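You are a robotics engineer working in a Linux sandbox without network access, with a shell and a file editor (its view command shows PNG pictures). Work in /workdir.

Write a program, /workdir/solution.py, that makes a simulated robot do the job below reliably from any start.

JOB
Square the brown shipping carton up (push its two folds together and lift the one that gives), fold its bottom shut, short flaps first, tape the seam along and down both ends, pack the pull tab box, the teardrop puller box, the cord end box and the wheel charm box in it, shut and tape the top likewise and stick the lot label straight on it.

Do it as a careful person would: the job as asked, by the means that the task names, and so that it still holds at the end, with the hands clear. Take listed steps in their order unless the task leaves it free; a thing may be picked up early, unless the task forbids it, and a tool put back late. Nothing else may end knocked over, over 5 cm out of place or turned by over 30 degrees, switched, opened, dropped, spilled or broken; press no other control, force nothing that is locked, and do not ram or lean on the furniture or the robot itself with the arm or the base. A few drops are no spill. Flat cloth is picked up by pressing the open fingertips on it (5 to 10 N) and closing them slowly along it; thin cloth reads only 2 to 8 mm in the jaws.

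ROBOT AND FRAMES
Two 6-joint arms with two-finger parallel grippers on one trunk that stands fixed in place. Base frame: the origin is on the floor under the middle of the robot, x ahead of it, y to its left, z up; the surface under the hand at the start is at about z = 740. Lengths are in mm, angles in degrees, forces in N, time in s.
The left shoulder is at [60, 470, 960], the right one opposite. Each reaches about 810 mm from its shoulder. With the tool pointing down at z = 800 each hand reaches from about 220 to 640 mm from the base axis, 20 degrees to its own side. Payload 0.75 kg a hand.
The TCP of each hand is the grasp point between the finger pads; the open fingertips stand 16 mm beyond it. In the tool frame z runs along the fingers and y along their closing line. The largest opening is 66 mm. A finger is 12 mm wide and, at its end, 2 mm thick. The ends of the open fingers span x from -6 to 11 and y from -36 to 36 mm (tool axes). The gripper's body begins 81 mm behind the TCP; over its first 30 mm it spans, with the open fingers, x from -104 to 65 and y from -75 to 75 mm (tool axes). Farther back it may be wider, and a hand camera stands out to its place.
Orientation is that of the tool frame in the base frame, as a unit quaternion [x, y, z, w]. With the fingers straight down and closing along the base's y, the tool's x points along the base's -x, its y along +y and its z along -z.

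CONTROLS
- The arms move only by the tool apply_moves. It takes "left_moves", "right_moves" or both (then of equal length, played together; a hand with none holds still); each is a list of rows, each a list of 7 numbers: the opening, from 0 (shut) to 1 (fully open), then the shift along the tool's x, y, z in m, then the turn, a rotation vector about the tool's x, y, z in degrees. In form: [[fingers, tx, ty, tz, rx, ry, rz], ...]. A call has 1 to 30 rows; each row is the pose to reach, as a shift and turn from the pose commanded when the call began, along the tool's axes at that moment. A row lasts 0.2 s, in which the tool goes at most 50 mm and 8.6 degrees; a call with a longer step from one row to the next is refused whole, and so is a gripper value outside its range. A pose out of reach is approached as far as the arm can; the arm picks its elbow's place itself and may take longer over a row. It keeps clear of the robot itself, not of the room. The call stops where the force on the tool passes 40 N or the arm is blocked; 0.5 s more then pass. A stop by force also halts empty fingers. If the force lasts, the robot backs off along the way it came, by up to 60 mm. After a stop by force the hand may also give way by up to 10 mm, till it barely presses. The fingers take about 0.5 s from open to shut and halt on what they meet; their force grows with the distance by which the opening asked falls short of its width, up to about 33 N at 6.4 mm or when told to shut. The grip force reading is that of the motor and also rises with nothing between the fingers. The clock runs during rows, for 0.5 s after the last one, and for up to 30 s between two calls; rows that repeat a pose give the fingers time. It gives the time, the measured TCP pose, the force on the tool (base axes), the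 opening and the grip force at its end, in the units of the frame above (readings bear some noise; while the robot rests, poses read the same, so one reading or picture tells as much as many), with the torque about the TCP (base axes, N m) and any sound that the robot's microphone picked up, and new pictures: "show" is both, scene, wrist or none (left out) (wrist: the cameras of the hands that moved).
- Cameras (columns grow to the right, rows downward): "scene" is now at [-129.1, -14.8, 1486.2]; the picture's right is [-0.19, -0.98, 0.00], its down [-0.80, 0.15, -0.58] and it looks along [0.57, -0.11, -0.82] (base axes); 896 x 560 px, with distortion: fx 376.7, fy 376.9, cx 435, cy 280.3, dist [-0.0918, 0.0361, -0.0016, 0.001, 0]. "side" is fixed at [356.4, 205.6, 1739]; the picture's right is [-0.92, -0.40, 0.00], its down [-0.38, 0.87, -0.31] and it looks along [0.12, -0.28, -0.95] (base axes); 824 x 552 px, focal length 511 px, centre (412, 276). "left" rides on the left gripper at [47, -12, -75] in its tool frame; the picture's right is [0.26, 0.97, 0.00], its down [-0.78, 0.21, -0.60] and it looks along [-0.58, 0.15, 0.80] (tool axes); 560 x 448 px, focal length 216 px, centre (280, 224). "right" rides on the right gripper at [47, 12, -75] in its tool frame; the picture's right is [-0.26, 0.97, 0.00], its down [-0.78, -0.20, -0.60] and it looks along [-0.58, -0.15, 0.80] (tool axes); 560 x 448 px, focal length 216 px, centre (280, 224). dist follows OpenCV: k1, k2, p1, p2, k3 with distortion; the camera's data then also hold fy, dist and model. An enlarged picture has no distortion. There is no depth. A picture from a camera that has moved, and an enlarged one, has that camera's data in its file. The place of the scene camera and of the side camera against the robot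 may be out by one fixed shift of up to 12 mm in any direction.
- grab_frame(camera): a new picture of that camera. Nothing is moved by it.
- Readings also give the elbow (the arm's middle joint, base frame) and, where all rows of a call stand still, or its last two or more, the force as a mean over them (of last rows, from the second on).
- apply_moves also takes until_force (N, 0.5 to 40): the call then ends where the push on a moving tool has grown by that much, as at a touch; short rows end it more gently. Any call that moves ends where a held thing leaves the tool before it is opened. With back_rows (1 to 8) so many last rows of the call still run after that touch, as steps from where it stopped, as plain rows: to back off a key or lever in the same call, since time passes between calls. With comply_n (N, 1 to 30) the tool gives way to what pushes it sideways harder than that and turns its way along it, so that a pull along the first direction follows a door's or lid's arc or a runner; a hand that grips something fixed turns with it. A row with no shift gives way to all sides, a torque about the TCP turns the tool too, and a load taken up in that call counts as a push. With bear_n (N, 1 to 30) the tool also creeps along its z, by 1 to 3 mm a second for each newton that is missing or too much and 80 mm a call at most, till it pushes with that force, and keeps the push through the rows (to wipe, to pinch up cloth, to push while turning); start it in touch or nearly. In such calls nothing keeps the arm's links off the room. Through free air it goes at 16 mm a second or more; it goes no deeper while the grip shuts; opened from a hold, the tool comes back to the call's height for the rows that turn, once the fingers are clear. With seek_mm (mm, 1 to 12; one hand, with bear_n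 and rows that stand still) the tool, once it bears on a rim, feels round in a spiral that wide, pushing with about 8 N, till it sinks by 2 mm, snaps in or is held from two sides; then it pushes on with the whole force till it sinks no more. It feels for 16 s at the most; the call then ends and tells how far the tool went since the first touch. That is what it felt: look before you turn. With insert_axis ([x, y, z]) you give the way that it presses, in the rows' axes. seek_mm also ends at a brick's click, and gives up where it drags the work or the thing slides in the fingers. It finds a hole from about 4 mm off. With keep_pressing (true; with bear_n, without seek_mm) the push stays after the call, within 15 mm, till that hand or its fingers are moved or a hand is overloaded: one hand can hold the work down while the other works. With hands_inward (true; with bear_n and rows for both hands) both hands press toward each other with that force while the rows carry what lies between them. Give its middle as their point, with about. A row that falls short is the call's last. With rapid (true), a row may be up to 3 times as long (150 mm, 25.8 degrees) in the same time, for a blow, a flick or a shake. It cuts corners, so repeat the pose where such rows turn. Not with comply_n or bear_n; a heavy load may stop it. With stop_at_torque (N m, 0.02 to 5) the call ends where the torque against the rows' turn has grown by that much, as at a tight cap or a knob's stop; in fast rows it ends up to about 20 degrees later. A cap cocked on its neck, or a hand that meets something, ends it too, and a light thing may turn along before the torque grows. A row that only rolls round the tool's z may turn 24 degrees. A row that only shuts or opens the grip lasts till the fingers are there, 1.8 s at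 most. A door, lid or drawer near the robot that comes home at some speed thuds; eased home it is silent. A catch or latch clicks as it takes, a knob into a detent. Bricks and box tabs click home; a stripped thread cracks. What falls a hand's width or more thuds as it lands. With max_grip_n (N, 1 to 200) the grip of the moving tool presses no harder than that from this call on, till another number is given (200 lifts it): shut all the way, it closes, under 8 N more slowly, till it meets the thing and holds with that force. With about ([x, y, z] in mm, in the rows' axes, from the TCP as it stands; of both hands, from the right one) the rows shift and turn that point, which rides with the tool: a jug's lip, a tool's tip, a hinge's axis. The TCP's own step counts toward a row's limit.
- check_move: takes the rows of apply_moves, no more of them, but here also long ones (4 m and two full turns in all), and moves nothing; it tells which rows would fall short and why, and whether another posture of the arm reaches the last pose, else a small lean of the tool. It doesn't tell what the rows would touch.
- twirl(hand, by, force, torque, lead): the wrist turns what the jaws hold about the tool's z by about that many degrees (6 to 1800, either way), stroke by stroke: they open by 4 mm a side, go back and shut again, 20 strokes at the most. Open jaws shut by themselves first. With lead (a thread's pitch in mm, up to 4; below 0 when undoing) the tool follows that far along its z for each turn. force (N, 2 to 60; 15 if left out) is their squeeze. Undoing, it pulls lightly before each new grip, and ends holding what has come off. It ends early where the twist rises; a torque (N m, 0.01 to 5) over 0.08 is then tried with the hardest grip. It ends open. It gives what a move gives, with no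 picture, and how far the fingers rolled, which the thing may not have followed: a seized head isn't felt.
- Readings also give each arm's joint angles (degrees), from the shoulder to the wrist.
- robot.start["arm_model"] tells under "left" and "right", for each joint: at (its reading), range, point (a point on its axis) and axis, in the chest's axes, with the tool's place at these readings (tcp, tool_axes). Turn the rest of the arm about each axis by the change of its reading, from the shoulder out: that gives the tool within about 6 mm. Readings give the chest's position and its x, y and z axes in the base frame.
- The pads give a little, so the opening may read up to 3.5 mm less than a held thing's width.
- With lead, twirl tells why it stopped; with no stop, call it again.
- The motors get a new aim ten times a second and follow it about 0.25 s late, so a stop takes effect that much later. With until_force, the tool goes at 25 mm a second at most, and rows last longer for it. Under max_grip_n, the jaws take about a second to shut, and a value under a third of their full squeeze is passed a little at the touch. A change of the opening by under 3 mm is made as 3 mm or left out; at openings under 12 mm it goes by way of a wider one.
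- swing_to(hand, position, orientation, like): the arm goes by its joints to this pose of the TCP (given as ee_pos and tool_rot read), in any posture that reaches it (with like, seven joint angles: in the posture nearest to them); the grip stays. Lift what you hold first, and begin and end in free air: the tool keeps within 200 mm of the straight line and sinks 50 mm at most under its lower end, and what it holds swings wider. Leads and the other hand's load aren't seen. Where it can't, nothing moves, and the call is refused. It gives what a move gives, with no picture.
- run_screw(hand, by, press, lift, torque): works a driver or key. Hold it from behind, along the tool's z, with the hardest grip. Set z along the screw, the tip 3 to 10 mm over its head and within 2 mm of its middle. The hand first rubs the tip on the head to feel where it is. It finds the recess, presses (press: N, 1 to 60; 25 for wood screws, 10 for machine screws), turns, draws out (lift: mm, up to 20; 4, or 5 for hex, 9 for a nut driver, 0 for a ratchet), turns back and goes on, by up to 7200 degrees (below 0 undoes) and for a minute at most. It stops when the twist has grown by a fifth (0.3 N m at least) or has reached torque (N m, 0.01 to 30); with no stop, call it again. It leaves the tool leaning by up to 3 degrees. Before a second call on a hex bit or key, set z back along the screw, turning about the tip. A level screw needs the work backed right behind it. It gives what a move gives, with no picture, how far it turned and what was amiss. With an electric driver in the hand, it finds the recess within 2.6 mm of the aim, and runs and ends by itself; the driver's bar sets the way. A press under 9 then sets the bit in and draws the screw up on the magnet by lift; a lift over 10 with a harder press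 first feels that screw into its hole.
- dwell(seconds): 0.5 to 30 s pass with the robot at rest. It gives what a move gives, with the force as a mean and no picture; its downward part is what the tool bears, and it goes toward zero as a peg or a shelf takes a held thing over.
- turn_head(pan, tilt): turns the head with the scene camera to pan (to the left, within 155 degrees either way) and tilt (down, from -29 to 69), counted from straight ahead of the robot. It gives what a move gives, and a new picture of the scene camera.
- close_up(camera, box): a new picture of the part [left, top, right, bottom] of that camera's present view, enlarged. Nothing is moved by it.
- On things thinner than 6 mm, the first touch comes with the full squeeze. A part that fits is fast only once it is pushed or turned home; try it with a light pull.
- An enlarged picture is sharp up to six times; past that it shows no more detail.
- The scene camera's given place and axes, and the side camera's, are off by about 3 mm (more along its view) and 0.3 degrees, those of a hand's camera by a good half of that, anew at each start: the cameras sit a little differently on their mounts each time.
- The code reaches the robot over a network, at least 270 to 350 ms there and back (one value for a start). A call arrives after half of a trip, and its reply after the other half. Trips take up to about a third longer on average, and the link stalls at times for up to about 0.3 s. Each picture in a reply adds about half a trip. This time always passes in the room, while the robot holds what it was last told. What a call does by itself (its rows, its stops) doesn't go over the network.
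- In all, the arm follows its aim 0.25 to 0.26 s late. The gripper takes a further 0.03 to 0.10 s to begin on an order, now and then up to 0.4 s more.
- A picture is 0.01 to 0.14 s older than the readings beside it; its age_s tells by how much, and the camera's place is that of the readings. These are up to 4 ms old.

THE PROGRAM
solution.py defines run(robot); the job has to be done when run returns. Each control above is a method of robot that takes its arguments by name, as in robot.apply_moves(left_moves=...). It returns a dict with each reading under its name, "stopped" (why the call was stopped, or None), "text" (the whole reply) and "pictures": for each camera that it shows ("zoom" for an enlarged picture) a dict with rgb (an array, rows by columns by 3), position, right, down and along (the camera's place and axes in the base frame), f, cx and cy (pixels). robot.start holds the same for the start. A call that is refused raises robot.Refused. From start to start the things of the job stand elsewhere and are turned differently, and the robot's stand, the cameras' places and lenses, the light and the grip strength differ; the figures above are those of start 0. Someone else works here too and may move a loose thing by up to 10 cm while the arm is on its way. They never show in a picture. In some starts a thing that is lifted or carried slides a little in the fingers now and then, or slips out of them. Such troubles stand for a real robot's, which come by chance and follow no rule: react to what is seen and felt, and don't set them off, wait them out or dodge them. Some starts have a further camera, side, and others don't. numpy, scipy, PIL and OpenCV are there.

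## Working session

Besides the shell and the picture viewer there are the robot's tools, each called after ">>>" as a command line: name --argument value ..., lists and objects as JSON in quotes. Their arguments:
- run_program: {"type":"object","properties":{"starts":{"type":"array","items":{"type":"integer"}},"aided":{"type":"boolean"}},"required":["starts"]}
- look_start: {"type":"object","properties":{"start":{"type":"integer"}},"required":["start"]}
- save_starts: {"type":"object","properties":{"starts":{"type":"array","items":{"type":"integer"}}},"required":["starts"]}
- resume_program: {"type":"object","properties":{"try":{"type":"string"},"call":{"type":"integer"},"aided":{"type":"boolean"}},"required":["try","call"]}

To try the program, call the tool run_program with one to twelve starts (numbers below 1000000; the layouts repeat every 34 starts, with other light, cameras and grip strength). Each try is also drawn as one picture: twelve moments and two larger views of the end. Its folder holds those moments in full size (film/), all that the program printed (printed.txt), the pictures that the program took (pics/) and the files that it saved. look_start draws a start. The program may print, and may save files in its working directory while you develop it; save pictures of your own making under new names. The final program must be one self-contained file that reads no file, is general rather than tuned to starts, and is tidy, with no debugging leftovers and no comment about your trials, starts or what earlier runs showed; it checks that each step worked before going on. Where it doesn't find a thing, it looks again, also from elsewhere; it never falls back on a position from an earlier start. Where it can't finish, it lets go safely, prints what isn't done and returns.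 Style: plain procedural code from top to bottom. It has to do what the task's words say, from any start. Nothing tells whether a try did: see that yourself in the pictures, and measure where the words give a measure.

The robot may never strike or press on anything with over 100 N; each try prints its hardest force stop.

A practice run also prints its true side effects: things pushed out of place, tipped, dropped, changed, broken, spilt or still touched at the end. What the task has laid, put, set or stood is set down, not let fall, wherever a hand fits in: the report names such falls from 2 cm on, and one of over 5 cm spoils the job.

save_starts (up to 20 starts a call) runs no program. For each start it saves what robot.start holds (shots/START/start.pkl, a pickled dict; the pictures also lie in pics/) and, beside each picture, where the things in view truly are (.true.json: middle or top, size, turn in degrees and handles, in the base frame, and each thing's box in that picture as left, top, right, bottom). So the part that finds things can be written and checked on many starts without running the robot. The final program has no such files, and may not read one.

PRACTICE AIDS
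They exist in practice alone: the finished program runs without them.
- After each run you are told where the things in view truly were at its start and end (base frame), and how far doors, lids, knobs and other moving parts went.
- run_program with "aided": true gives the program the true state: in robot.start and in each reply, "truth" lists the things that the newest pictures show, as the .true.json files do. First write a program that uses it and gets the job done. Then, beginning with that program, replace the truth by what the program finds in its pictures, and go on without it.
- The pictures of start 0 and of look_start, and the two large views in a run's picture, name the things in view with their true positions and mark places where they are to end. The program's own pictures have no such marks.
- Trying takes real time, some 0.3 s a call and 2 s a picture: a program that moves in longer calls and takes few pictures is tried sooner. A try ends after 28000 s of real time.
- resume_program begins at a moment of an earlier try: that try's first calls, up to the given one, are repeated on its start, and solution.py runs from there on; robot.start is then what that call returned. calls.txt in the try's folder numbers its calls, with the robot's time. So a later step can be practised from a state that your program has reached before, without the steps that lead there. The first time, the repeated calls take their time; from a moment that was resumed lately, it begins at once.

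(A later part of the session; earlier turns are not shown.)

```bash
cd /workdir && cat dev/prep.py
```

```text
# ---------------------------------------------------------------- making room

PLATE_FRONT, PLATE_TOP = 185, 846
HAND_BODY = np.vstack([block((-22, 30), (-75, 75), (-108, -81)), block([65], (-24, 24), (-95, -73)), block([-104], (-22, 22), (-140, -100))])
LIP_PLACES, HOOK_X = (0, 25, 50), -35


def outline(pose, xs, ys):
    """A rectangle on the table, by its corners in order."""
    return at(pose, [(xs[0], ys[0], 0), (xs[1], ys[0], 0), (xs[1], ys[1], 0), (xs[0], ys[1], 0)])[:, :2]


def apart(a, b):
    """The gap between two such rectangles; below zero they overlap."""
    gaps_found = []
    for one, other in ((a, b), (b, a)):
        normal = (np.roll(one, -1, 0) - one)[:, ::-1] * [1, -1]
        normal /= np.linalg.norm(normal, axis=1, keepdims=True)
        gaps_found.append(((other @ normal.T).min(0) - (one * normal).sum(1)).max())
    return max(gaps_found)


def feeder_outline():
    return outline(seen['label'], (-58, 88), (-61, 61))


def gun_outlines():
    return [outline(seen['tape gun'], *sides) for sides in (((-16, 92), (-30, 48)), ((-1, 77), (-45, 63)), ((-154, 0), (-31, -6)),
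                                                           ((-35, 155), (-64, 25)))]


def hook(pose, angle, out=0):
    """Place and orientation for the right finger that holds the right fold up while the walls stand at that angle."""
    fold = vec(HOOK_X, -110 - 150 * cosd(angle) - 4 * sind(angle), 744 + 150 * sind(angle) - 4 * cosd(angle))
    under, slope = np.interp(angle, [2, 25], [4, 14]), max(angle, 54)
    return (at(pose, fold + under * vec(0, cosd(slope), -sind(slope)) - out * vec(0, sind(slope), cosd(slope))),
            rz(pose[2]) @ rx(np.interp(angle, [60, 150], [30, 50])) @ DOWN)


def lip_hold(pose, x, y, z):
    """Place and orientation for the shut left fingers, leaning back so that the upper layer can rise past them."""
    return at(pose, [x, y, z]), rz(pose[2]) @ ry(-48) @ rx(-8) @ rz(-82) @ DOWN


def far_things():
    """Points of whatever stands behind the flat carton, told by its sharp edges."""
    x, y = seen['label'][:2]
    view = look('scene', block((x, x + 200), (y - 550, y), [TABLE]), 0)
    dy, dx = np.gradient(overhead(view, cv2.GaussianBlur(np.log(view['light']), (0, 0), 1.5), (x + 230, y - 320, 0), TABLE, 220, 2), 2)
    points = np.argwhere(np.hypot(dx, dy)[:, :90] > .025)[::5, ::-1] * 2.0 + [x + 10, y - 540]
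    known = [outline(seen['flat carton'], (-140, 145), (-280, 130)), outline(seen['tape gun'], (-160, 240), (-140, 80))]
    return vec([(x + 200, y)] + [p for p in points if all(cv2.pointPolygonTest(k.astype(np.float32), tuple(p), False) < 0 for k in known)])


def room_round(pose, ys, things, behind):
    """The gap between the carton, reaching that far to its right and left, and the other things."""
    beyond = (behind - pose[:2]) @ rz(pose[2])[:2, :2]
    return min(np.maximum(beyond[:, 0] - 122, beyond[:, 1] - ys[1] - 30).min(),
               *[apart(outline(pose, (-122, 122), ys), thing) for thing in things])


def lip_room(pose, y):
    return min(hand_room('left', *lip_hold(pose, -129, y, 746)), hand_room('left', *lip_hold(pose, -112, y, 744)))


def squaring_room(pose, front, things, behind):
    """The least room, in mm, that the arms, the table and the other things leave for squaring the carton at a pose."""
    return min(max(lip_room(pose, y) - y / 5 for y in LIP_PLACES), room_round(pose, (-262, 198), things, behind),
               555 - np.linalg.norm(at(pose, [HOOK_X, -170, 1000]) - arm['right']['shoulder']),
               at(pose, [(-125, -265, 0), (HOOK_X - 30, -373, 0)])[:, 0].min() - PLATE_FRONT,
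               at(pose, [(-140, 50, 0), (-125, 0, 0), (HOOK_X - 10, -275, 0)])[:, 0].min() - front,
               *[apart(outline(pose, (HOOK_X - 25, HOOK_X + 25), (-360, -260)), thing) for thing in things])


def squaring_pose(front, things, behind):
    """A pose with room for squaring, near to where the flat carton lies."""
    def merit(pose):
        return min(squaring_room(pose, front, things, behind), 15) - np.linalg.norm((pose - seen['flat carton']) * [1, 1, 3]) / 30

    best = max([seen['flat carton'], *block(range(400, 540, 20), range(-280, 0, 20), range(-36, 10, 9))], key=merit)
    for step in (10, 5):
        best = max(best + block(*[(-step, 0, step)] * 3) * [1, 1, .45], key=merit)
    return best


def drag_flat_carton(goal, front, things, behind):
    """Slides the flat carton to the goal under the right fingertips, round whatever is in the way."""
    def press(pose, z, push=(0, 0, 0)):
        return to(at(pose, [0, -120, z]), rz(pose[2]) @ DOWN, 1, push)

    def fits(pose, slack):
        return squaring_room(pose, front, things, behind) > min(squaring_room(goal, front, things, behind), 12) - slack

    def path(detour):
        middle = (pose + goal) / 2 + detour * [1, 1, (goal - pose)[2] / 100]
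        return [between(a, b, f) for a, b in ((pose, middle), (middle, goal)) for f in (1 / 3, 2 / 3, 1)]

    arm['right']['contact'] = TIP
    for _ in range(4):
        pose = find('flat carton')
        if fits(pose, 5):
            return
        way = path(max(block(*[range(-60, 61, 30)] * 3), key=lambda detour: sum(
            min(room_round(p, (-260, 110), things, behind), 6) for p in path(detour)) - np.linalg.norm(detour) / 20))
        go('right', via('right', *press(pose, 860)[:3]))
        if moved(pose, find('flat carton')) > 6:
            continue
        go('right', press(pose, 765), step=25)
        go('right', [press(pose, 749), press(pose, 749, -5 * UP), to()], step=5)
        pulls = [3 * unit(at(b, [0, -120, 0]) - at(a, [0, -120, 0]) + UP) - 5 * UP for a, b in zip([pose] + way, way)]
        go('right', [press(p, 749, pull) for p, pull in zip(way, pulls)] + [to(), to(), to(push=-2 * UP)], step=8, turn=2.5)
        go('right', [press(goal, 753), press(goal, 765), press(goal, 900)], step=25)
        seen['flat carton'] = goal
        flat_report('dragged', goal)
    if not fits(find('flat carton'), 15):
        raise Trouble('the flat carton could not be slid to a free place')


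# ---------------------------------------------------------------- boxes

def box_outline(pose):
    return outline(pose, (-45, 45), (-26, 26))


def box_grip(pose, floor, lean, low, tilt=0):
    """Place and orientation of fingertips that hold a box that low, leaning along it, with the box rocked on an edge by tilt."""
    edge = 26 * np.sign(tilt)
    return (at(pose, vec(0, -edge, floor) + rx(tilt) @ [15 - (lean - 20) * .8, edge, low]),
            rz(pose[2]) @ rx(tilt) @ ry(-lean) @ DOWN)


def hand_room(h, p, R):
    """The room, in mm, that a fingertip pose leaves to the robot's base plate and to the end of the arm's easy reach."""
    body = (HAND_BODY - TIP) @ R.T + p
    return min(np.maximum(body[:, 0] - PLATE_FRONT, body[:, 2] - PLATE_TOP).min(),
               570 - np.linalg.norm(p - 216 * R[:, 2] - arm[h]['shoulder']))


def strain(h, p, R):
    """How awkward a pose of the fingertips is for the arm; under 100 it is easy."""
    cramped = 8 * max(0, 10 - hand_room(h, p, R))
    if cramped > 300:
        return 1000
    p = p - R @ TIP
    q, miss = inverse(h, p, R, posture(h, p, R))
    return (cramped + 50 * miss + abs(q[5]) / 2 + abs(q[3]) / 4 + 5 * max(0, 30 - q[4])
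            + 10 * max(0, abs(q[3]) - 150, abs(q[5]) - 150))


def finger_room(name, pose):
    """The gap that the open fingers round a box leave to the other boxes and the feeder."""
    others = [box_outline(seen[other]) for other in BOXES if other != name and other in seen]
    return min([apart(outline(pose, (-12, 28), (-39, 39)), other) for other in others]
               + [apart(outline(pose, (-25, 20), (-52, 52)), feeder_outline())])


def easiest_grip(name, pose, leans=(20,), tilts=(0,)):
    """How awkward the best grip on a box is, and that grip: the box's pose (maybe turned by half), lean and tilt."""
    grips = [(strain('left', *box_grip(way, TABLE + 10, lean, 10, tilt)) + 12 * max(0, 6 - finger_room(name, way))
              + lean - 20 + 2.5 * abs(tilt), way, lean, tilt) for way in (pose, pose + [0, 0, 180]) for lean in leans for tilt in tilts]
    return min(grips, key=lambda grip: grip[0])


def take_box(name, low, height, leans=(20,), tilts=(0,)):
    """Picks a box up by its long sides and lifts it by that height."""
    a = arm['left']
    a['contact'] = TIP
    grip = []

    def place_over(pose):
        grip[:] = easiest_grip(name, pose, leans, tilts)[1:]
        p, R = box_grip(grip[0], TABLE, grip[1], 10, grip[2])
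        return p - 85 * R[:, 2], R

    pose = hover(name, 'left', place_over)
    was, lean, tilt = grip
    box_report('hover', name, was, pose)
    pose = vec(*pose[:2], was[2] + upper_side(pose[2] - was[2]))
    p, R = box_grip(pose, TABLE, lean, low, tilt)
    p, out = p + .45 * tilt * rz(pose[2])[:, 1], rz(pose[2]) @ rx(tilt) @ UP
    go('left', to(p + (46 - low) * out, R))
    settle('left')
    go('left', [to(p)] + SHUT_JAWS + [to(), to()], step=10, max_grip_n=14)
    if not 46 < a['width'] < 56 + abs(tilt) / 4:
        raise Trouble(f'the {name} was not gripped')
    a['holds'] = name
    go('left', [to(p + 15 * UP), to(p + height * UP)], step=20)
    box_report('lifted', name)


def put_box(pose, floor, clear, lean, low, tilt=0):
    """Sets the held box down there, from that height; tilted, it lands on one edge and rocks flat."""
    p, R = box_grip(pose, floor, lean, low, tilt)
    above, out = vec(p[0], p[1], clear), rz(pose[2]) @ rx(tilt) @ UP
    go('left', via('left', above, R))
    settle('left')
    box_report('above', arm['left']['holds'])
    go('left', [to(p + 18 * UP)], step=15)
    go('left', [to(p + UP), to()], step=5)
    arm['left']['holds'] = None
    go('left', [to(p + 2 * UP, g=.92), to(), to(), to(p + 25 * out), to(above + 9 * (out - UP))], step=20)
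    go('left', to(g=1), max_grip_n=200)


def parking_room(pose, zones):
    return min(apart(box_outline(pose), zone) for zone in zones)


def park_box(name, zones, edges):
    """Takes a box out of the zones that the work needs, to a free place on the left."""
    pose, tilts = find(name), (0, -10, 10, -20, 20)
    if parking_room(pose, zones) > 0 and easiest_grip(name, pose)[0] < 170:
        return
    lean = easiest_grip(name, pose, (20, 35), tilts)[2]
    others = [box_outline(seen[other]) for other in BOXES if other != name] + [feeder_outline()]
    for place in sorted(block(range(290, 620, 6), range(200, 480, 10), [90]), key=lambda place: place[0] + abs(place[1] - 290) / 3):
        corners = box_outline(place)
        if (corners[:, 0].min() > edges[0] + 5 and corners[:, 1].max() < edges[1] - 5 and parking_room(place, zones) > 5
                and parking_room(place, others) > 24 and easiest_grip(name, place, [lean])[0] < 150):
            break
    else:
        raise Trouble(f'there is no place for the {name}')
    passing = min(apart(outline(between(pose, place, f), (-50, 50), (-50, 50)), feeder_outline()) for f in (0, .2, .4, .6, .8))
    height = 62 if passing > 15 else 98
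    take_box(name, 10, height, [lean], tilts)
    put_box(easiest_grip(name, place, [lean])[1], TABLE, TABLE + 12 + height, lean, 10)
    seen[name] = place
    box_report('parked', name, place)
    go('left', to(vec(*aim('left')[:2], 860)))
    if parking_room(find(name, 'left'), zones) < -5:
        raise Trouble(f'the {name} is still in the way')


def park_boxes(goal, edges):
    """Parks the boxes on the left, clear of the work and of the carton as it is squared at the goal."""
    zones = [outline((0, 0, 0), (0, x), (-400, y)) for x, y in ((900, 150), (470, 228))] + [outline(goal, (-130, 130), (0, 200))]
    waiting = list(BOXES)
    while waiting:
        name = max(waiting, key=lambda name: min(finger_room(name, seen[name]), 8) + seen[name][1] / 100)
        attempt(park_box, name, zones, edges)
        waiting.remove(name)
    rest('left')


# ---------------------------------------------------------------- squaring

def tube(shape):
    """The opened carton on its side: shape is its pose and the angle of its end walls."""
    base = block((-120, 120), np.array([-1, 1]) * (111 + 3 * sind(shape[3])), [741])
    return [at(shape, np.vstack([base, base + [0, -150 * cosd(shape[3]), 4 + 152 * sind(shape[3])]]))]


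def follow_tube():
    """Looks again at the lying carton, flat or opened, and gives its pose."""
    if seen['tube'][3] > 10:
        seen['tube'] = see_carton(tube, [15, 15, 8, 15], seen['tube'])
    else:
        pose = glance('flat carton', 'scene', seen['tube'][:3])
        require(pose is not None, 'the flat carton is not where it was')
        seen['tube'] = np.r_[pose, 2]
    return seen['tube'][:3]


def hold_lip(pose, y):
    """Presses the left fingers on the narrow lip by which the carton's lower layer stands out."""
    go('left', to(*lip_hold(pose, -129, y + 15, 762)), step=20)
    go('left', to(*lip_hold(pose, -129, y + 15, 750)), step=5)
    if not feel({'left': -UP}, hold=2):
        raise Trouble('the table was not felt')
    table, lift, ahead = point('left')[2], 6.5, rz(pose[2])[:, 0]
    for _ in range(4):
        go('left', [to(*lip_hold(pose, -129, y + 15, table + lift + 7), push=SLACK), to(), to(*lip_hold(pose, -128, y, table + lift)), to()], step=5)
        settle('left')
        go('left', [to(*lip_hold(pose, -116, y, table + lift)), to(*lip_hold(pose, -113, y, table + lift - 3))], step=3)
        note('lip in', y, point('left')[2] - table)
        feel({'left': unit(.35 * ahead - UP)}, hold=5)
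        height = point('left')[2] - table
        note('lip', table, lift, height)
        if 2 < height < 6:
            go('left', [to(push=2 * ahead - 10 * UP), to()])
            if lag('left')[2] < 3:
                return
        lift += -2 if height > 6 else 1
        go('left', to(aim('left') + 12 * UP - 8 * ahead, push=SLACK))
        pose = follow_tube()
    raise Trouble('the lip of the carton was not felt')


def square_carton(goal, front, things, behind):
    """Holds the left fold's side down, pushes the right fold toward it and lifts that until the carton stays square."""
    if 'tube' in seen:
        rest(*HANDS)
        seen['tube'] = see_carton(tube, [30, 30, 15, 15], *[np.r_[seen['tube'][:3], angle] for angle in (3, 30, 55, 80)])
        seen['flat carton'] = seen['tube'][:3]
    if 'tube' not in seen or seen['tube'][3] <= 10:
        drag_flat_carton(goal, front, things, behind)
        seen['tube'] = np.r_[seen['flat carton'], 2]
    arm['left']['contact'], arm['right']['contact'] = vec(6, 2, 16), vec(2.5, -33, 16)
    pose, angle = seen['tube'][:3], seen['tube'][3]
    y = max(LIP_PLACES, key=lambda y: min(lip_room(pose, y), 18) - y / 8)
    fold, R = hook(pose, angle)
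    beside = -22 * rz(pose[2])[:, 1]
    move(via('left', *lip_hold(pose, -135, y + 40, 850), 0), via('right', fold + beside + 105 * UP, R, 1))
    require(moved(pose, follow_tube()) < 6, 'the carton was moved')
    hold_lip(pose, y)
    pose, low = follow_tube(), 0
    ahead, across, _ = rz(pose[2]).T

    def sweep(angles, push):
        go('right', [to(hook(pose, a)[0] + low, hook(pose, a)[1], push=push * across) for a in angles], step=10)

    if angle > 10:
        go('right', to(hook(pose, angle)[0] + beside), step=15)
    else:
        go('right', [to(at(pose, [HOOK_X, -272, 765]))], step=20)
        go('right', [to(at(pose, [HOOK_X, -272, 750]))], step=5)
        feel({'right': -UP}, hold=2)
        low, angle = (point('right')[2] - TABLE) * UP, 40
        go('right', to(hook(pose, 2, -1)[0] + low, push=1.5 * across), step=3)
        sweep(range(5, 41, 5), 1)
        flat_report('40')
        seen['tube'][3] = angle
        follow_tube()
        if seen['tube'][3] < 28:
            sweep(range(35, 4, -5), 0)
            raise Trouble('the carton did not open')
    for _ in range(5):
        pose = seen['tube'][:3]
        sweep(np.linspace(angle, 139, 16), 1)
        flat_report('top')
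        sweep(np.linspace(139, 72, 12), 0)
        flat_report('rest')
        seen['tube'][3], angle = 86, 72
        follow_tube()
        require(seen['tube'][3] < 100, 'the carton caught on the hand')
        if seen['tube'][3] > 85.5:
            break
    else:
        raise Trouble('the carton does not stay square')
    move([to(push=SLACK), to(aim('left') - 10 * ahead + 12 * UP), to(lip_hold(pose, -150, y + 60, 900)[0])],
         [to(), to(aim('right') - 25 * across + 25 * UP), to(aim('right') - 60 * across + 100 * UP)])
    rest('left')


def stand_carton_up(goal):
    """Pinches the upper flap of the carton's bottom and stands the carton on its head at the goal."""
    def pinch(Q, middle, bend=0, back=0):
        R = ry(bend) @ axes([cosd(30), sind(30), 0], -UP)
        return middle + Q @ ([-46, 0, 76.5] + ry(bend) @ [-62, 0, 0] - back * R[:, 2]), Q @ R

    a = arm['right']
    a['contact'] = PAD
    shape = seen['tube'] = see_carton(tube, [40, 40, 20, 5], seen['tube'])
    lying, middle = rz(shape[2]), at(shape, [0, -75 * cosd(shape[3]), 818])
    p, R = pinch(lying, middle, 15, 45)
    go('right', via('right', p + 60 * UP, R, .8) + [to(p - 4 * UP)])
    if moved(shape, see_carton(tube, [30, 30, 15, 5], shape)) > 12:
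        raise Trouble('the carton was moved')
    go('right', [to(pinch(lying, middle, 15)[0] - 8 * UP), to(g=.4), to(*pinch(lying, middle, 15), 0), to(), to(), to()], step=15)
    if a['width'] < .8:
        raise Trouble("the carton's flap was not gripped")
    a['holds'] = 'carton'
    go('right', to(*pinch(lying, middle + 25 * UP, 5)), step=10)
    upright, halfway = rz(goal[2]) @ ry(90), vec(goal[0], middle[1], 862)
    turn = rotvec(upright @ lying.T)
    go('right', [to(*pinch(rot(turn * f) @ lying, between(middle, halfway, f) + (10 + 40 * sind(162 * f)) * UP)) for f in (.25, .5, .75, 1)]
       + [to(*pinch(upright, vec(*goal[:2], 880)))], step=25, turn=5)
    go('right', [to(*pinch(upright, vec(*goal[:2], 859))), to()], step=6)
    a['holds'] = None
    go('right', [to(g=.6), to(), to(), to(aim('right') - 55 * a['R'][:, 2])], step=15)
    stand_at(goal)
    carton['top'] = BOTTOM
    rest('right')
    locate(FLAP)
```

```bash
cd /workdir && cat dev/steps.py
```

```text
# ---------------------------------------------------------------- folding

HALF_LENGTH, FLAP = 114, 73
BOTTOM, TOP = 909, 836
TIP = vec(2.5, 0, 16)
PAD = vec(2.5, 0, 6)
SLACK = np.zeros(3)
SHUT_JAWS = [to(g=0), to(), to(), to()]
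carton = {}


def stand_at(pose):
    """Notes where the carton stands: s runs along its seam to the left, c across it away from the robot."""
    c, s, _ = rz(pose[2]).T
    carton.update(pose=vec(pose), centre=vec(pose[0], pose[1], 0), yaw=pose[2], s=s, c=c)
    return s, c


def standing(shape, height):
    """The standing carton up to that height: shape is its pose and the angle by which it is out of square."""
    body = np.vstack([block((-77.5, 77.5), (-107.5, 107.5), (741, height)), block((-70.5, 70.5), (-112, 112), (741, height)),
                      block((-77.5, 77.5), (-111, 111), (carton['top'] - 92, carton['top'] - 4))])
    return [at(shape, body + np.outer(body[:, 0], [0, sind(shape[3]), 0]))]


def locate(flaps=0):
    """Looks where the standing carton is now; its upper flaps stand up by that much."""
    parts_at = partial(standing, height=carton['top'] + flaps - 1)
    directions = stand_at(see_carton(parts_at, [40, 40, 15, 4], np.r_[carton['pose'], 0])[:3])
    check('located')
    return directions


def on(s, c, z):
    return carton['centre'] + s * carton['s'] + c * carton['c'] + z * UP


def leaning(toward, by, closing):
    """Tool orientation for fingers that point down and, by that angle, toward a level direction."""
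    return axes(toward * sind(by) - UP * cosd(by), closing)


def short_flap_arc(end, hinge, angle, off=0):
    """The place for a fingertip that pushes a short flap (end: 1 left, -1 right) which stands at that angle."""
    r = 62 - angle / 6
    return on(end * (111 - r * sind(angle) + (7 + off) * cosd(angle)), 0, hinge + r * cosd(angle) + (7 + off) * sind(angle))


def pinch_flap(pinch):
    """Pinches a flap with the right hand, trying to either side where it does not stand upright."""
    for angle in (0, 25, -25):
        go('right', [to(*pinch(angle, 45), .65), to(*pinch(angle, 20)), to(*pinch(angle))] + SHUT_JAWS)
        if arm['right']['width'] > .8:
            return angle
        go('right', [to(g=.65), to(), to(*pinch(angle, 45))])
    raise Trouble('a flap of the carton was not gripped')


def fold_short_flaps(goal):
    """Creases the right flap until it stays down, and leaves the left hand holding the left one down."""
    hinge = carton['top'] - 6
    arm['right']['contact'], arm['left']['contact'] = PAD, TIP

    def pinch(angle, back=0):
        Q, R = rot(-carton['c'] * angle), leaning(carton['c'], 25, carton['s'])
        return on(-111, -10, hinge) + Q @ (67 * UP - back * R[:, 2]), Q @ R

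    go('right', via('right', *pinch(0, 55), .65))
    locate(FLAP)
    go('right', [to(*pinch(a)) for a in [*range(pinch_flap(pinch) + 8, 40, 8), 40, 32, 24]], turn=4)
    was, way = carton['pose'], []
    for f in (.25, .5, .75, 1):
        s, c = stand_at(between(was, goal, f))
        way.append(to(*pinch(22)))
    go('right', way + [to(), to(g=.35), to(), to(*pinch(22, 45))], step=15, turn=4)
    check('creased')

    arm['right']['contact'] = TIP
    move(via('left', on(175, 0, hinge + 70), leaning(-s, 28, c), 1), [to(on(-150, 0, hinge + 120), leaning(s, 50, -c), 1)])
    s, c = locate(FLAP)
    move([to(on(135, 0, hinge - 5)), to(on(120, 0, hinge - 5))],
         [to(short_flap_arc(-1, hinge, 10, 25)), to(short_flap_arc(-1, hinge, 18, 4))], step=20)
    pushes = [(a, 3 * cosd(a) * s) for a in (30, 45, 60, 75, 90)]
    move([to(push=-f / 2) for a, f in pushes],
         [to(short_flap_arc(-1, hinge, a), push=f - 4 * sind(a) * UP) for a, f in pushes] + [to()], step=8)
    check('pushed')
    move([to(push=SLACK), to(aim('left') + 15 * s, g=0), to(short_flap_arc(1, hinge, 0, 10) + 20 * c)],
         [to(short_flap_arc(-1, hinge, 70, 10), push=SLACK), to(on(-100, 0, hinge + 85)), to(R=leaning(c, 10, s))])
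    for along in (-100, -106, -94):
        s, c = locate(FLAP)
        go('right', to(on(along, 0, hinge + 60)))
        settle('right', within=2)
        go('right', [to(on(along, 0, hinge + 20)), to(on(along + 3, 0, hinge - 23)), to()], step=12)
        note('straddle', lag('right'))
        if lag('right')[2] > -14:
            break
        go('right', [to(on(along, 0, hinge + 20)), to(on(along, 0, hinge + 85))], step=20)
    else:
        raise Trouble('the right short flap could not be creased')
    go('right', [to(on(-109, 0, hinge - 23), g=14 / 66), to(), to()], step=12)
    check('straddled')
    go('right', [to(g=.5), to(on(-88, 0, hinge - 20), g=.8)], step=8)
    pushes = [(a, 4 * cosd(a) * s) for a in (0, 15, 30, 45, 60, 75, 92)]
    move([to(short_flap_arc(1, hinge, a) + 20 * c, push=-f - 3 * sind(a) * UP) for a, f in pushes] + [to()],
         [to(push=f) for a, f in pushes], step=8)
    check('left pushed')
    require(np.linalg.norm(lag('left')) < 20, 'the left short flap did not fold')
    go('right', [to(on(-92, 0, hinge - 20), g=1, push=SLACK), to(), to(on(-92, 0, hinge + 95))], step=20)
    check('shorts')


def hold_shut():
    """Presses both long flaps flat under the left fingertips."""
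    s, c, top = carton['s'], carton['c'], carton['top']
    if aim('left')[2] > top + 40:
        arm['left']['contact'] = TIP
        go('left', via('left', on(75, 0, top + 85), leaning(-s, 28, c), 1) + [to(on(75, 0, top + 28), push=-4 * UP)], step=20)
    x, y, z = aim('left')
    go('left', [to((x, y, min(z, top + 16)), g=.7 if z > top + 16 else None, push=-8 * UP),
                to((x, y, top + 4), g=.5, push=-15 * UP), to()], step=5)
    check('shut')
    require(abs(point('left')[2] - top - 2) < 11, 'the flaps do not lie flat')


def fold_long_flaps():
    """Creases both long flaps and leaves the left hand holding them shut."""
    s, c, hinge = carton['s'], carton['c'], carton['top'] - 2
    arm['right']['contact'] = PAD

    def pinch(side, angle, back=0):
        Q, R = rot(-side * s * angle), leaning(s, 58, side * c)
        return on(-94, side * 75.5, hinge) + Q @ (63 * UP - back * R[:, 2]), Q @ R

    near, far = partial(pinch, -1), partial(pinch, 1)
    go('right', via('right', on(-150, -76, hinge + 125), near(0)[1], .65))
    go('right', [to(*near(a)) for a in [*range(pinch_flap(near) + 8, 48, 8), 48]], turn=4)
    check('near 48')
    require(np.linalg.norm(lag('right')) < 18, 'the near long flap did not fold')
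    go('left', [to(on(100, 20, hinge + 28), push=SLACK), to(on(165, 0, hinge + 85), leaning(-s, 28, c), 1)])
    go('right', [to(*near(a)) for a in (56, 64, 72, 78, 78, 65, 52, 44)] + [to(g=.3), to(), to(*near(42, 55))], turn=4.5)
    check('near')
    go('right', [to(aim('right') - 15 * s + 40 * UP)])
    go('right', via('right', on(-145, 60, hinge + 110), far(0)[1], .65))
    go('right', [to(*far(a)) for a in [*range(pinch_flap(far) + 8, 72, 8), 72]], turn=4)
    check('far')
    require(np.linalg.norm(lag('right')) < 18, 'the far long flap did not fold')
    go('left', [to(on(85, -20, hinge + 85)), to(on(75, -20, hinge + 65)), to(on(75, -12, hinge + 45)),
                to(on(75, 0, hinge + 30), push=-4 * UP)], step=12)
    go('right', [to(*far(60), .35), to(), to(aim('right') - 45 * s + 8 * UP), to(aim('right') - 100 * s + 50 * UP)], step=15)
    check('out')
    hold_shut()


# ---------------------------------------------------------------- taping

GRIP_ON_GUN, ROLLER_ON_GUN = vec(-40, -18.3, 774), vec(141.5, -50.5, 769)
GUN_RIM = disc(37.5, 9, 53.5, [TABLE])
MIDDLE = vec(2.5, 0, 0)
gun = {}


def in_hand(points, slip):
    """Points of the gun in the right tool's frame, when the gun has slipped by this shift and turn in the jaws."""
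    return (points - GRIP_ON_GUN) @ DOWN @ rot(slip[3:]).T + MIDDLE + slip[:3]


def see_gun_in_hand():
    """Looks how the gun has slipped in the right hand, and gives the distance by which that moves its roller."""
    a = arm['right']

    def parts_at(slip):
        return [in_hand(part, slip) @ a['facing'].T + a['at'] for part in (GUN_HUB, GUN_HANDLE)]

    guesses = [vec(0, 0, 0, 0, pivot, 0) for pivot in (-10, 0, 12, 24, 36)]
    view = look('right', parts_at(np.zeros(6))[0], 90)
    view['light'][cover(view, [block((-150, -25), (27, 120), (-24, -14)) @ a['facing'].T + a['at']])] = 0
    edge = rim(view, hue(view, 'pink'), [part for guess in guesses for part in parts_at(guess)])
    require(len(edge) > 60, 'the tape gun is not in the hand as it should be')
    found = [fit(lambda x: gaps(view, edge, parts_at(x)), guess, [6, .7, 2, 1, 20, 1]) for guess in guesses]
    gun['slip'] = max(found, key=lambda slip: (abs(slip[4]) < 50) * np.sum(np.abs(gaps(view, edge, parts_at(slip))) < 1.5))
    noteview('gun', view, hue(view, 'pink'), parts_at(gun['slip']), gun['slip'], np.mean(np.abs(gaps(view, edge, parts_at(gun['slip']))) < 1.5))
    gun_report()
    return np.linalg.norm(in_hand(ROLLER_ON_GUN, gun['slip']) - in_hand(ROLLER_ON_GUN, np.zeros(6)))


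def gun_leaning(by):
    """Tool orientation in which the gun's handle leads along the seam, raised by that angle."""
    return axes(carton['c'], UP * cosd(by) - carton['s'] * sind(by)) @ rot(gun['slip'][3:]).T


def grip_gun():
    """Grips the gun's handle next to the roll and gives the gun's pose."""
    a = arm['right']
    a['contact'], gun['slip'] = MIDDLE, np.zeros(6)
    pose = hover('tape gun', 'right', lambda pose: (at(pose, GRIP_ON_GUN) + 70 * UP, rz(pose[2]) @ DOWN))
    grip = at(pose, GRIP_ON_GUN)
    go('right', to(grip + 28 * UP, rz(pose[2]) @ DOWN))
    settle('right')
    go('right', [to(grip)] + SHUT_JAWS, step=10)
    if not 18 < a['width'] < 26:
        raise Trouble('the tape gun was not gripped')
    a.update(holds='tape gun', load=2.6, load_at=vec(-70, 25, 0))
    return pose


def gun_raised(pose, f, lift=0):
    """The way point at which the gun from that pose is rolled onto its rim, f of the way to where it can be lifted."""
    turn = rz(between(pose[2], 30, f)) @ rx(-62 * f)
    height = TABLE + lift - ((GUN_RIM - GRIP_ON_GUN) @ turn.T)[:, 2].min()
    return to(vec(*between(at(pose, GRIP_ON_GUN)[:2], (385, -490), f), height), turn @ DOWN @ rot(gun['slip'][3:]).T)


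def gun_aloft():
    return to(vec(450, -420, 1020), rz(75) @ ry(45) @ rx(-78) @ DOWN)


def gun_over(x):
    """The way point at which the hand carries the gun over the seam, clear of the carton."""
    return to(on(x, 0, carton['top'] + 222), axes(carton['c'] + .08 * UP, UP * cosd(66) - carton['s'] * sind(66)), push=SLACK)


def park_gun():
    """Makes room by moving the gun to the right, barely off the table."""
    if find('tape gun')[1] > -505:
        pose = grip_gun()
        place = vec(pose[0], -535, pose[2])
        go('right', [gun_raised(pose, 0, 12), gun_raised(place, 0, 12)], step=15)
        put_gun_down(place)
        rest('right')
        require(find('tape gun')[1] < -505, 'the tape gun is still in the way')


def take_gun():
    """Flat, the gun would pivot in the jaws; so it is rolled onto its rim before it is lifted."""
    pose = grip_gun()
    go('right', [gun_raised(pose, f) for f in np.linspace(.125, 1, 8)], step=15, turn=4)
    gun_report()
    go('right', [gun_raised(pose, 1, 60), gun_aloft()], step=20, turn=5)
    require(see_gun_in_hand() < 35, 'the tape gun slipped in the hand')


def put_gun_down(pose):
    a = arm['right']
    a['contact'] = MIDDLE
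    if aim('right')[2] > 900:
        x = (aim('right') - carton['centre']) @ carton['s']
        if x > -250:
            go('right', [gun_over(min(x, 200)), gun_over(-172)], step=25, turn=5)
        go('right', gun_aloft(), step=25, turn=5)
        see_gun_in_hand()
        a['contact'] = in_hand(GRIP_ON_GUN, gun['slip'])
        go('right', gun_raised(pose, 1, 60), step=25, turn=5)
    if a['R'][2, 2] > -.8:
        go('right', [gun_raised(pose, f) for f in np.linspace(1, .125, 8)], step=12, turn=4)
    go('right', [gun_raised(pose, 0), to()], step=8, turn=4)
    a.update(holds=None, load=0.0)
    go('right', [to(), to(g=.8), to(), to(), to(aim('right') + 60 * UP), to(aim('right') + 180 * UP)])
    seen['tape gun'] = pose


def pry(angle):
    """Reckons with the gun as turned by that angle between the jaws, which a push across it pries apart."""
    gun['slip'][5] = angle
    arm['right']['contact'] = in_hand(ROLLER_ON_GUN, gun['slip'])


def tape_wall(end, lean, heights):
    """Rolls along an end wall (1 left, -1 right), turning the hand toward it until the roller presses hard enough."""
    way, stuck = -end * carton['s'], False
    for z in heights:
        for _ in range(9):
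            go('right', [to(on(end * 123, 0, carton['top'] + z), gun_leaning(lean), push=5.5 * way), to()], step=5, turn=2.5)
            stuck |= heard('rip')
            missing = -lag('right') @ way / give('right', way) - (.3 if z == heights[0] else 1.1)
            check(f'wall{z}'); note('   F', 5.5 + lag('right') @ way / give('right', way), 'w', arm['right']['width'], 'pry', gun['slip'][5])
            if missing < 0 or arm['right']['width'] > 27.5:
                break
            pry(gun['slip'][5] + end * np.clip(4 * missing, 2, 5))
    require(stuck, 'the tape did not stick on an end wall')


def tape_seam():
    """Rolls one strip up the right end, along the seam and down the left end, and cuts it."""
    if not arm['left']['push'].any():
        hold_shut()
    s, c = locate()
    top = carton['top']

    def roll(x, lean, force):
        return to(on(x, 0, top + 12), gun_leaning(lean), push=force * (.12 * s - UP))

    go('right', gun_over(-172), step=25, turn=5)
    require(see_gun_in_hand() < 45, 'the tape gun slipped in the hand')
    pry(0)
    go('right', [to(on(-152, 0, top - 25), gun_leaning(92)), to(on(-140, 0, top - 54))], step=20)
    settle('right')
    check('gun')
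    move(to(push=-3 * s - 15 * UP), to(on(-126, 0, top - 50)), step=5)
    tape_wall(-1, 92, (-46, -30, -14, 2))
    pry(0)
    move(to(push=-15 * UP), [to(on(-124, 0, top + 14), gun_leaning(92), push=SLACK), to(on(-108, 0, top + 21)), to(on(-98, 0, top + 18))], step=5, turn=3)
    check('over')
    go('right', [to(on(-96, 0, top + 12)), roll(-92, 90, 5.5), to()], step=5)
    check('edge')
    go('right', roll(0, 90, 5.5), step=10)
    require(heard('rip'), 'the tape did not stick on the seam')
    away = unit(.62 * s + .78 * c)
    go('left', [to(push=SLACK), to(on(85, 15, top + 30)), to(on(66, 58, top + 30), leaning(-away, 50, np.cross(away, UP)), .45),
                to(on(62, 55, top + 4)), to(push=-12 * UP)], step=15)
    check('half')
    for x, lean, force in ((60, 62, 5), (92, 46, 4.7), (112, 44, 4.5), (132, 44, 2)):
        go('right', roll(x, lean, force), step=8, turn=4)
        check(f's{x}')
    go('right', [to(on(138, 0, top + 6), gun_leaning(42), push=SLACK), to(on(136, 0, top - 8), gun_leaning(36))], step=5)
    check('beyond')
    move(to(push=3 * s - 12 * UP), to(on(126, 0, top - 10)), step=5)
    tape_wall(1, 34, (-12, -30, -52))
    for lean in (45, 52, 58, 65, 72):
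        go('right', [to(R=gun_leaning(lean)), to()], turn=3)
        check('cut')
        if heard('snap'):
            break
    pry(0)
    move(to(push=-12 * UP), [to(on(126, 0, top - 52), gun_leaning(lean), push=SLACK), to(on(150, 0, top - 35), gun_leaning(65)),
                            to(on(150, -10, top + 50), gun_leaning(75))], step=15, turn=4)
    go('left', [to(push=SLACK), to(aim('left') + 40 * UP + 30 * away), to(on(200, 150, top + 100))])
    check('taped')


def tape_up(home):
    """Tapes the shut carton, sets the gun down at home and looks at the seam."""
    take_gun()
    tape_seam()
    put_gun_down(home)
    rest(*HANDS)
    locate()
    if not DRY: snap('scene', f"taped{carton['top']}", on(0, 0, carton['top']), 400)
    seam = vec([on(x, y, carton['top']) for x in range(-102, 103, 4) for y in (-8, 8)])
    view = look('scene', seam)
    if DRY: return
    columns, rows = project(view, seam).astype(int).T
    note('seam', 100 * hue(view, 'orange')[rows, columns].mean())
    require(hue(view, 'orange')[rows, columns].mean() > .95, 'the tape does not cover the seam')


# ---------------------------------------------------------------- carrying the carton

def clasp(pose, z, roll, gap=0, squeeze=0):
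    """Way points at which the open fingertips of both hands point at the carton's end walls."""
    s, c = stand_at(pose)
    lean = 90 - 12 * cosd(roll)
    return [to(on(end * (HALF_LENGTH + gap), 0, z), rot(-s * roll) @ leaning(-end * s, lean, -end * c), 1, -end * squeeze * s)
            for end in (1, -1)]


def both(legs, **options):
    return move(*map(list, zip(*legs)), **options)


def take_carton(flaps, z, roll, squeeze):
    locate(flaps)
    pose = carton['pose']
    for h in HANDS:
        arm[h]['contact'] = TIP
    move(*[via(h, *way[:3]) for h, way in zip(HANDS, clasp(pose, 970, roll, 50))])
    both([clasp(pose, z + 30, roll, 25), clasp(pose, z, roll, 14)])
    settle(*HANDS, within=2, tries=2)
    both([clasp(pose, z, roll, 1)] + [clasp(pose, z, roll, 1, squeeze)] * 2, step=6)
    check('clasped')
    return pose


def leave_carton(pose, z, roll, squeeze):
    both([clasp(pose, z - 4, roll, 1, squeeze)] * 2, step=5)
    check('down')
    both([clasp(pose, z - 2, roll, 1), clasp(pose, z + 2, roll, 15)], step=6)
    both([clasp(pose, z + 40, roll, 30), clasp(pose, 980, roll, 50)])


def turn_over(goal):
    """Lifts the carton between both hands, rolls it half a turn and sets it down at the goal."""
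    start = take_carton(0, 828, -15, 5)
    both([clasp(start, 880, -15, 1, 5)] + [clasp(between(start, goal, f), 900, -15, 1, 5) for f in (1 / 3, 2 / 3, 1)], step=15, turn=4)
    check('lifted')
    both([clasp(goal, 900, roll, 1, 5) for roll in (30, 75, 120, 165)], turn=6)
    check('rolled')
    both([clasp(goal, 835, 165, 1, 5)], step=12)
    leave_carton(goal, 821, 165, 5)
    carton['top'] = TOP
    check('upright')


def shift_carton(flaps, goal):
    """Carries the upright carton to the goal, barely off the table."""
    start = take_carton(flaps, 821, 160, 7)
    both([clasp(between(start, goal, f), 829, 160, 1, 7) for f in (0, 1 / 3, 2 / 3, 1)], step=12, turn=3)
    leave_carton(goal, 821, 160, 7)
    check('shifted')


# ---------------------------------------------------------------- packing and labelling

# For each box in turn: its place along the seam, the level that it stands on, and the tilt that keeps the hand off the flaps.
PACKING = (70, 748, 22), (0, 744, 0), (70, 782, 22), (0, 778, 0)


def pack_box(name, s, floor, tilt):
    take_box(name, 20, 195)
    locate(FLAP)
    place = shifted(carton['pose'], 0, s)
    put_box(place, floor, 955, 20, 20, tilt)
    del seen[name]
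    view = look('left', at(place, block((-45, 45), (-26, 26), [floor + BOX_HEIGHT])), 40)
    found = spot_rectangle(view, (77, 39) if BOXES[name] else (90, 52), floor + BOX_HEIGHT, place, 20, place[2] + np.arange(-16, 17, 4))
    keepview('packed' + name[0], view); note('packed', place, found); box_report('packed', name, place)


def label_grip(ahead):
    return axes(ahead * cosd(24) - UP * sind(24), UP)


def take_label():
    """Pinches the label's free end and peels it off the feeder."""
    def grip(pose, back, up):
        return at(pose, [-51 - back, 0, LABEL_LEVEL + up]), label_grip(rz(pose[2])[:, 0])

    arm['left']['contact'] = PAD
    pose = hover('label', 'left', lambda pose: grip(pose, 76, 70), .6)
    go('left', to(*grip(pose, 41, 10)))
    settle('left')
    go('left', to(*grip(pose, 0, 0)), step=8)
    settle('left')
    go('left', SHUT_JAWS)
    arm['left']['holds'] = 'label'
    go('left', [to(*grip(pose, back, up)) for back, up in ((0, 10), (15, 25), (30, 50), (50, 90), (50, 120))], step=6)
    label_report('peeled')


def stick_label():
    """Lays the label along the far flap, free end first, and dabs it down."""
    s, c = locate()
    arm['right']['contact'] = TIP
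    move(via('left', on(40, 32, TOP + 95), label_grip(-s)), via('right', on(-130, 10, TOP + 110), leaning(s, 35, -c), .7))
    settle('left')
    label_report('above')
    go('left', [to(on(x, 32, TOP + z)) for x, z in ((31, 72), (33, 60), (37, 45), (41, 30), (44, 18), (46, 12), (46, 12))], step=5)
    label_report('laid')

    def dab(x):
        go('right', [to(on(x, 32, TOP + 14), push=SLACK), to(on(x, 32, TOP + 1)), to(push=-5 * UP), to(), to(push=SLACK), to(on(x, 32, TOP + 14))], step=7)

    go('right', to(on(-48, 32, TOP + 40)))
    dab(-46)
    go('right', [to(on(-20, 32, TOP + 14)), to(on(-20, 32, TOP + 1)), to(push=-5 * UP), to()], step=7)
    arm['left']['holds'] = None
    go('left', [to(aim('left') + 4 * UP, g=.2), to(), to(), to(aim('left') + 40 * s + 8 * UP)], step=5)
    go('left', to(on(200, 80, TOP + 100)))
    go('right', [to(push=SLACK), to(aim('right') + 14 * UP)], step=7)
    for x in (3, 26, 48):
        dab(x)
    label_report('stuck')
    rest(*HANDS)


# ---------------------------------------------------------------- the job

def let_go(hands):
    """Sets down what these hands hold, ends their pushing, and draws them back and up."""
    for h in hands:
        a = arm[h]
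        if a['holds'] == 'tape gun':
            put_gun_down(seen['tape gun'])
        elif a['holds']:
            feel({h: -UP}, reach=250)
        a.update(holds=None, load=0.0)
    ways = {}
    for h in hands:
        back = aim(h) - 45 * arm[h]['R'][:, 2] + 10 * UP
        ways[h] = [to(push=SLACK, g=min(1, arm[h]['width'] / 66 + .2)), to(), to(), to(back), to(vec(*back[:2], max(back[2], 1000)))]
    move(**ways, step=20, max_grip_n=200)
    for h in hands:
        restart(h)


def attempt(step, *arguments, hands=HANDS, tries=3):
    """Runs a step; where it goes wrong, these hands let go and it is run again."""
    for left in reversed(range(tries)):
        try:
            return step(*arguments)
        except Trouble as trouble:
            if not left:
                raise
            print(f'Trying again, as {trouble}.')
            let_go(hands)
```

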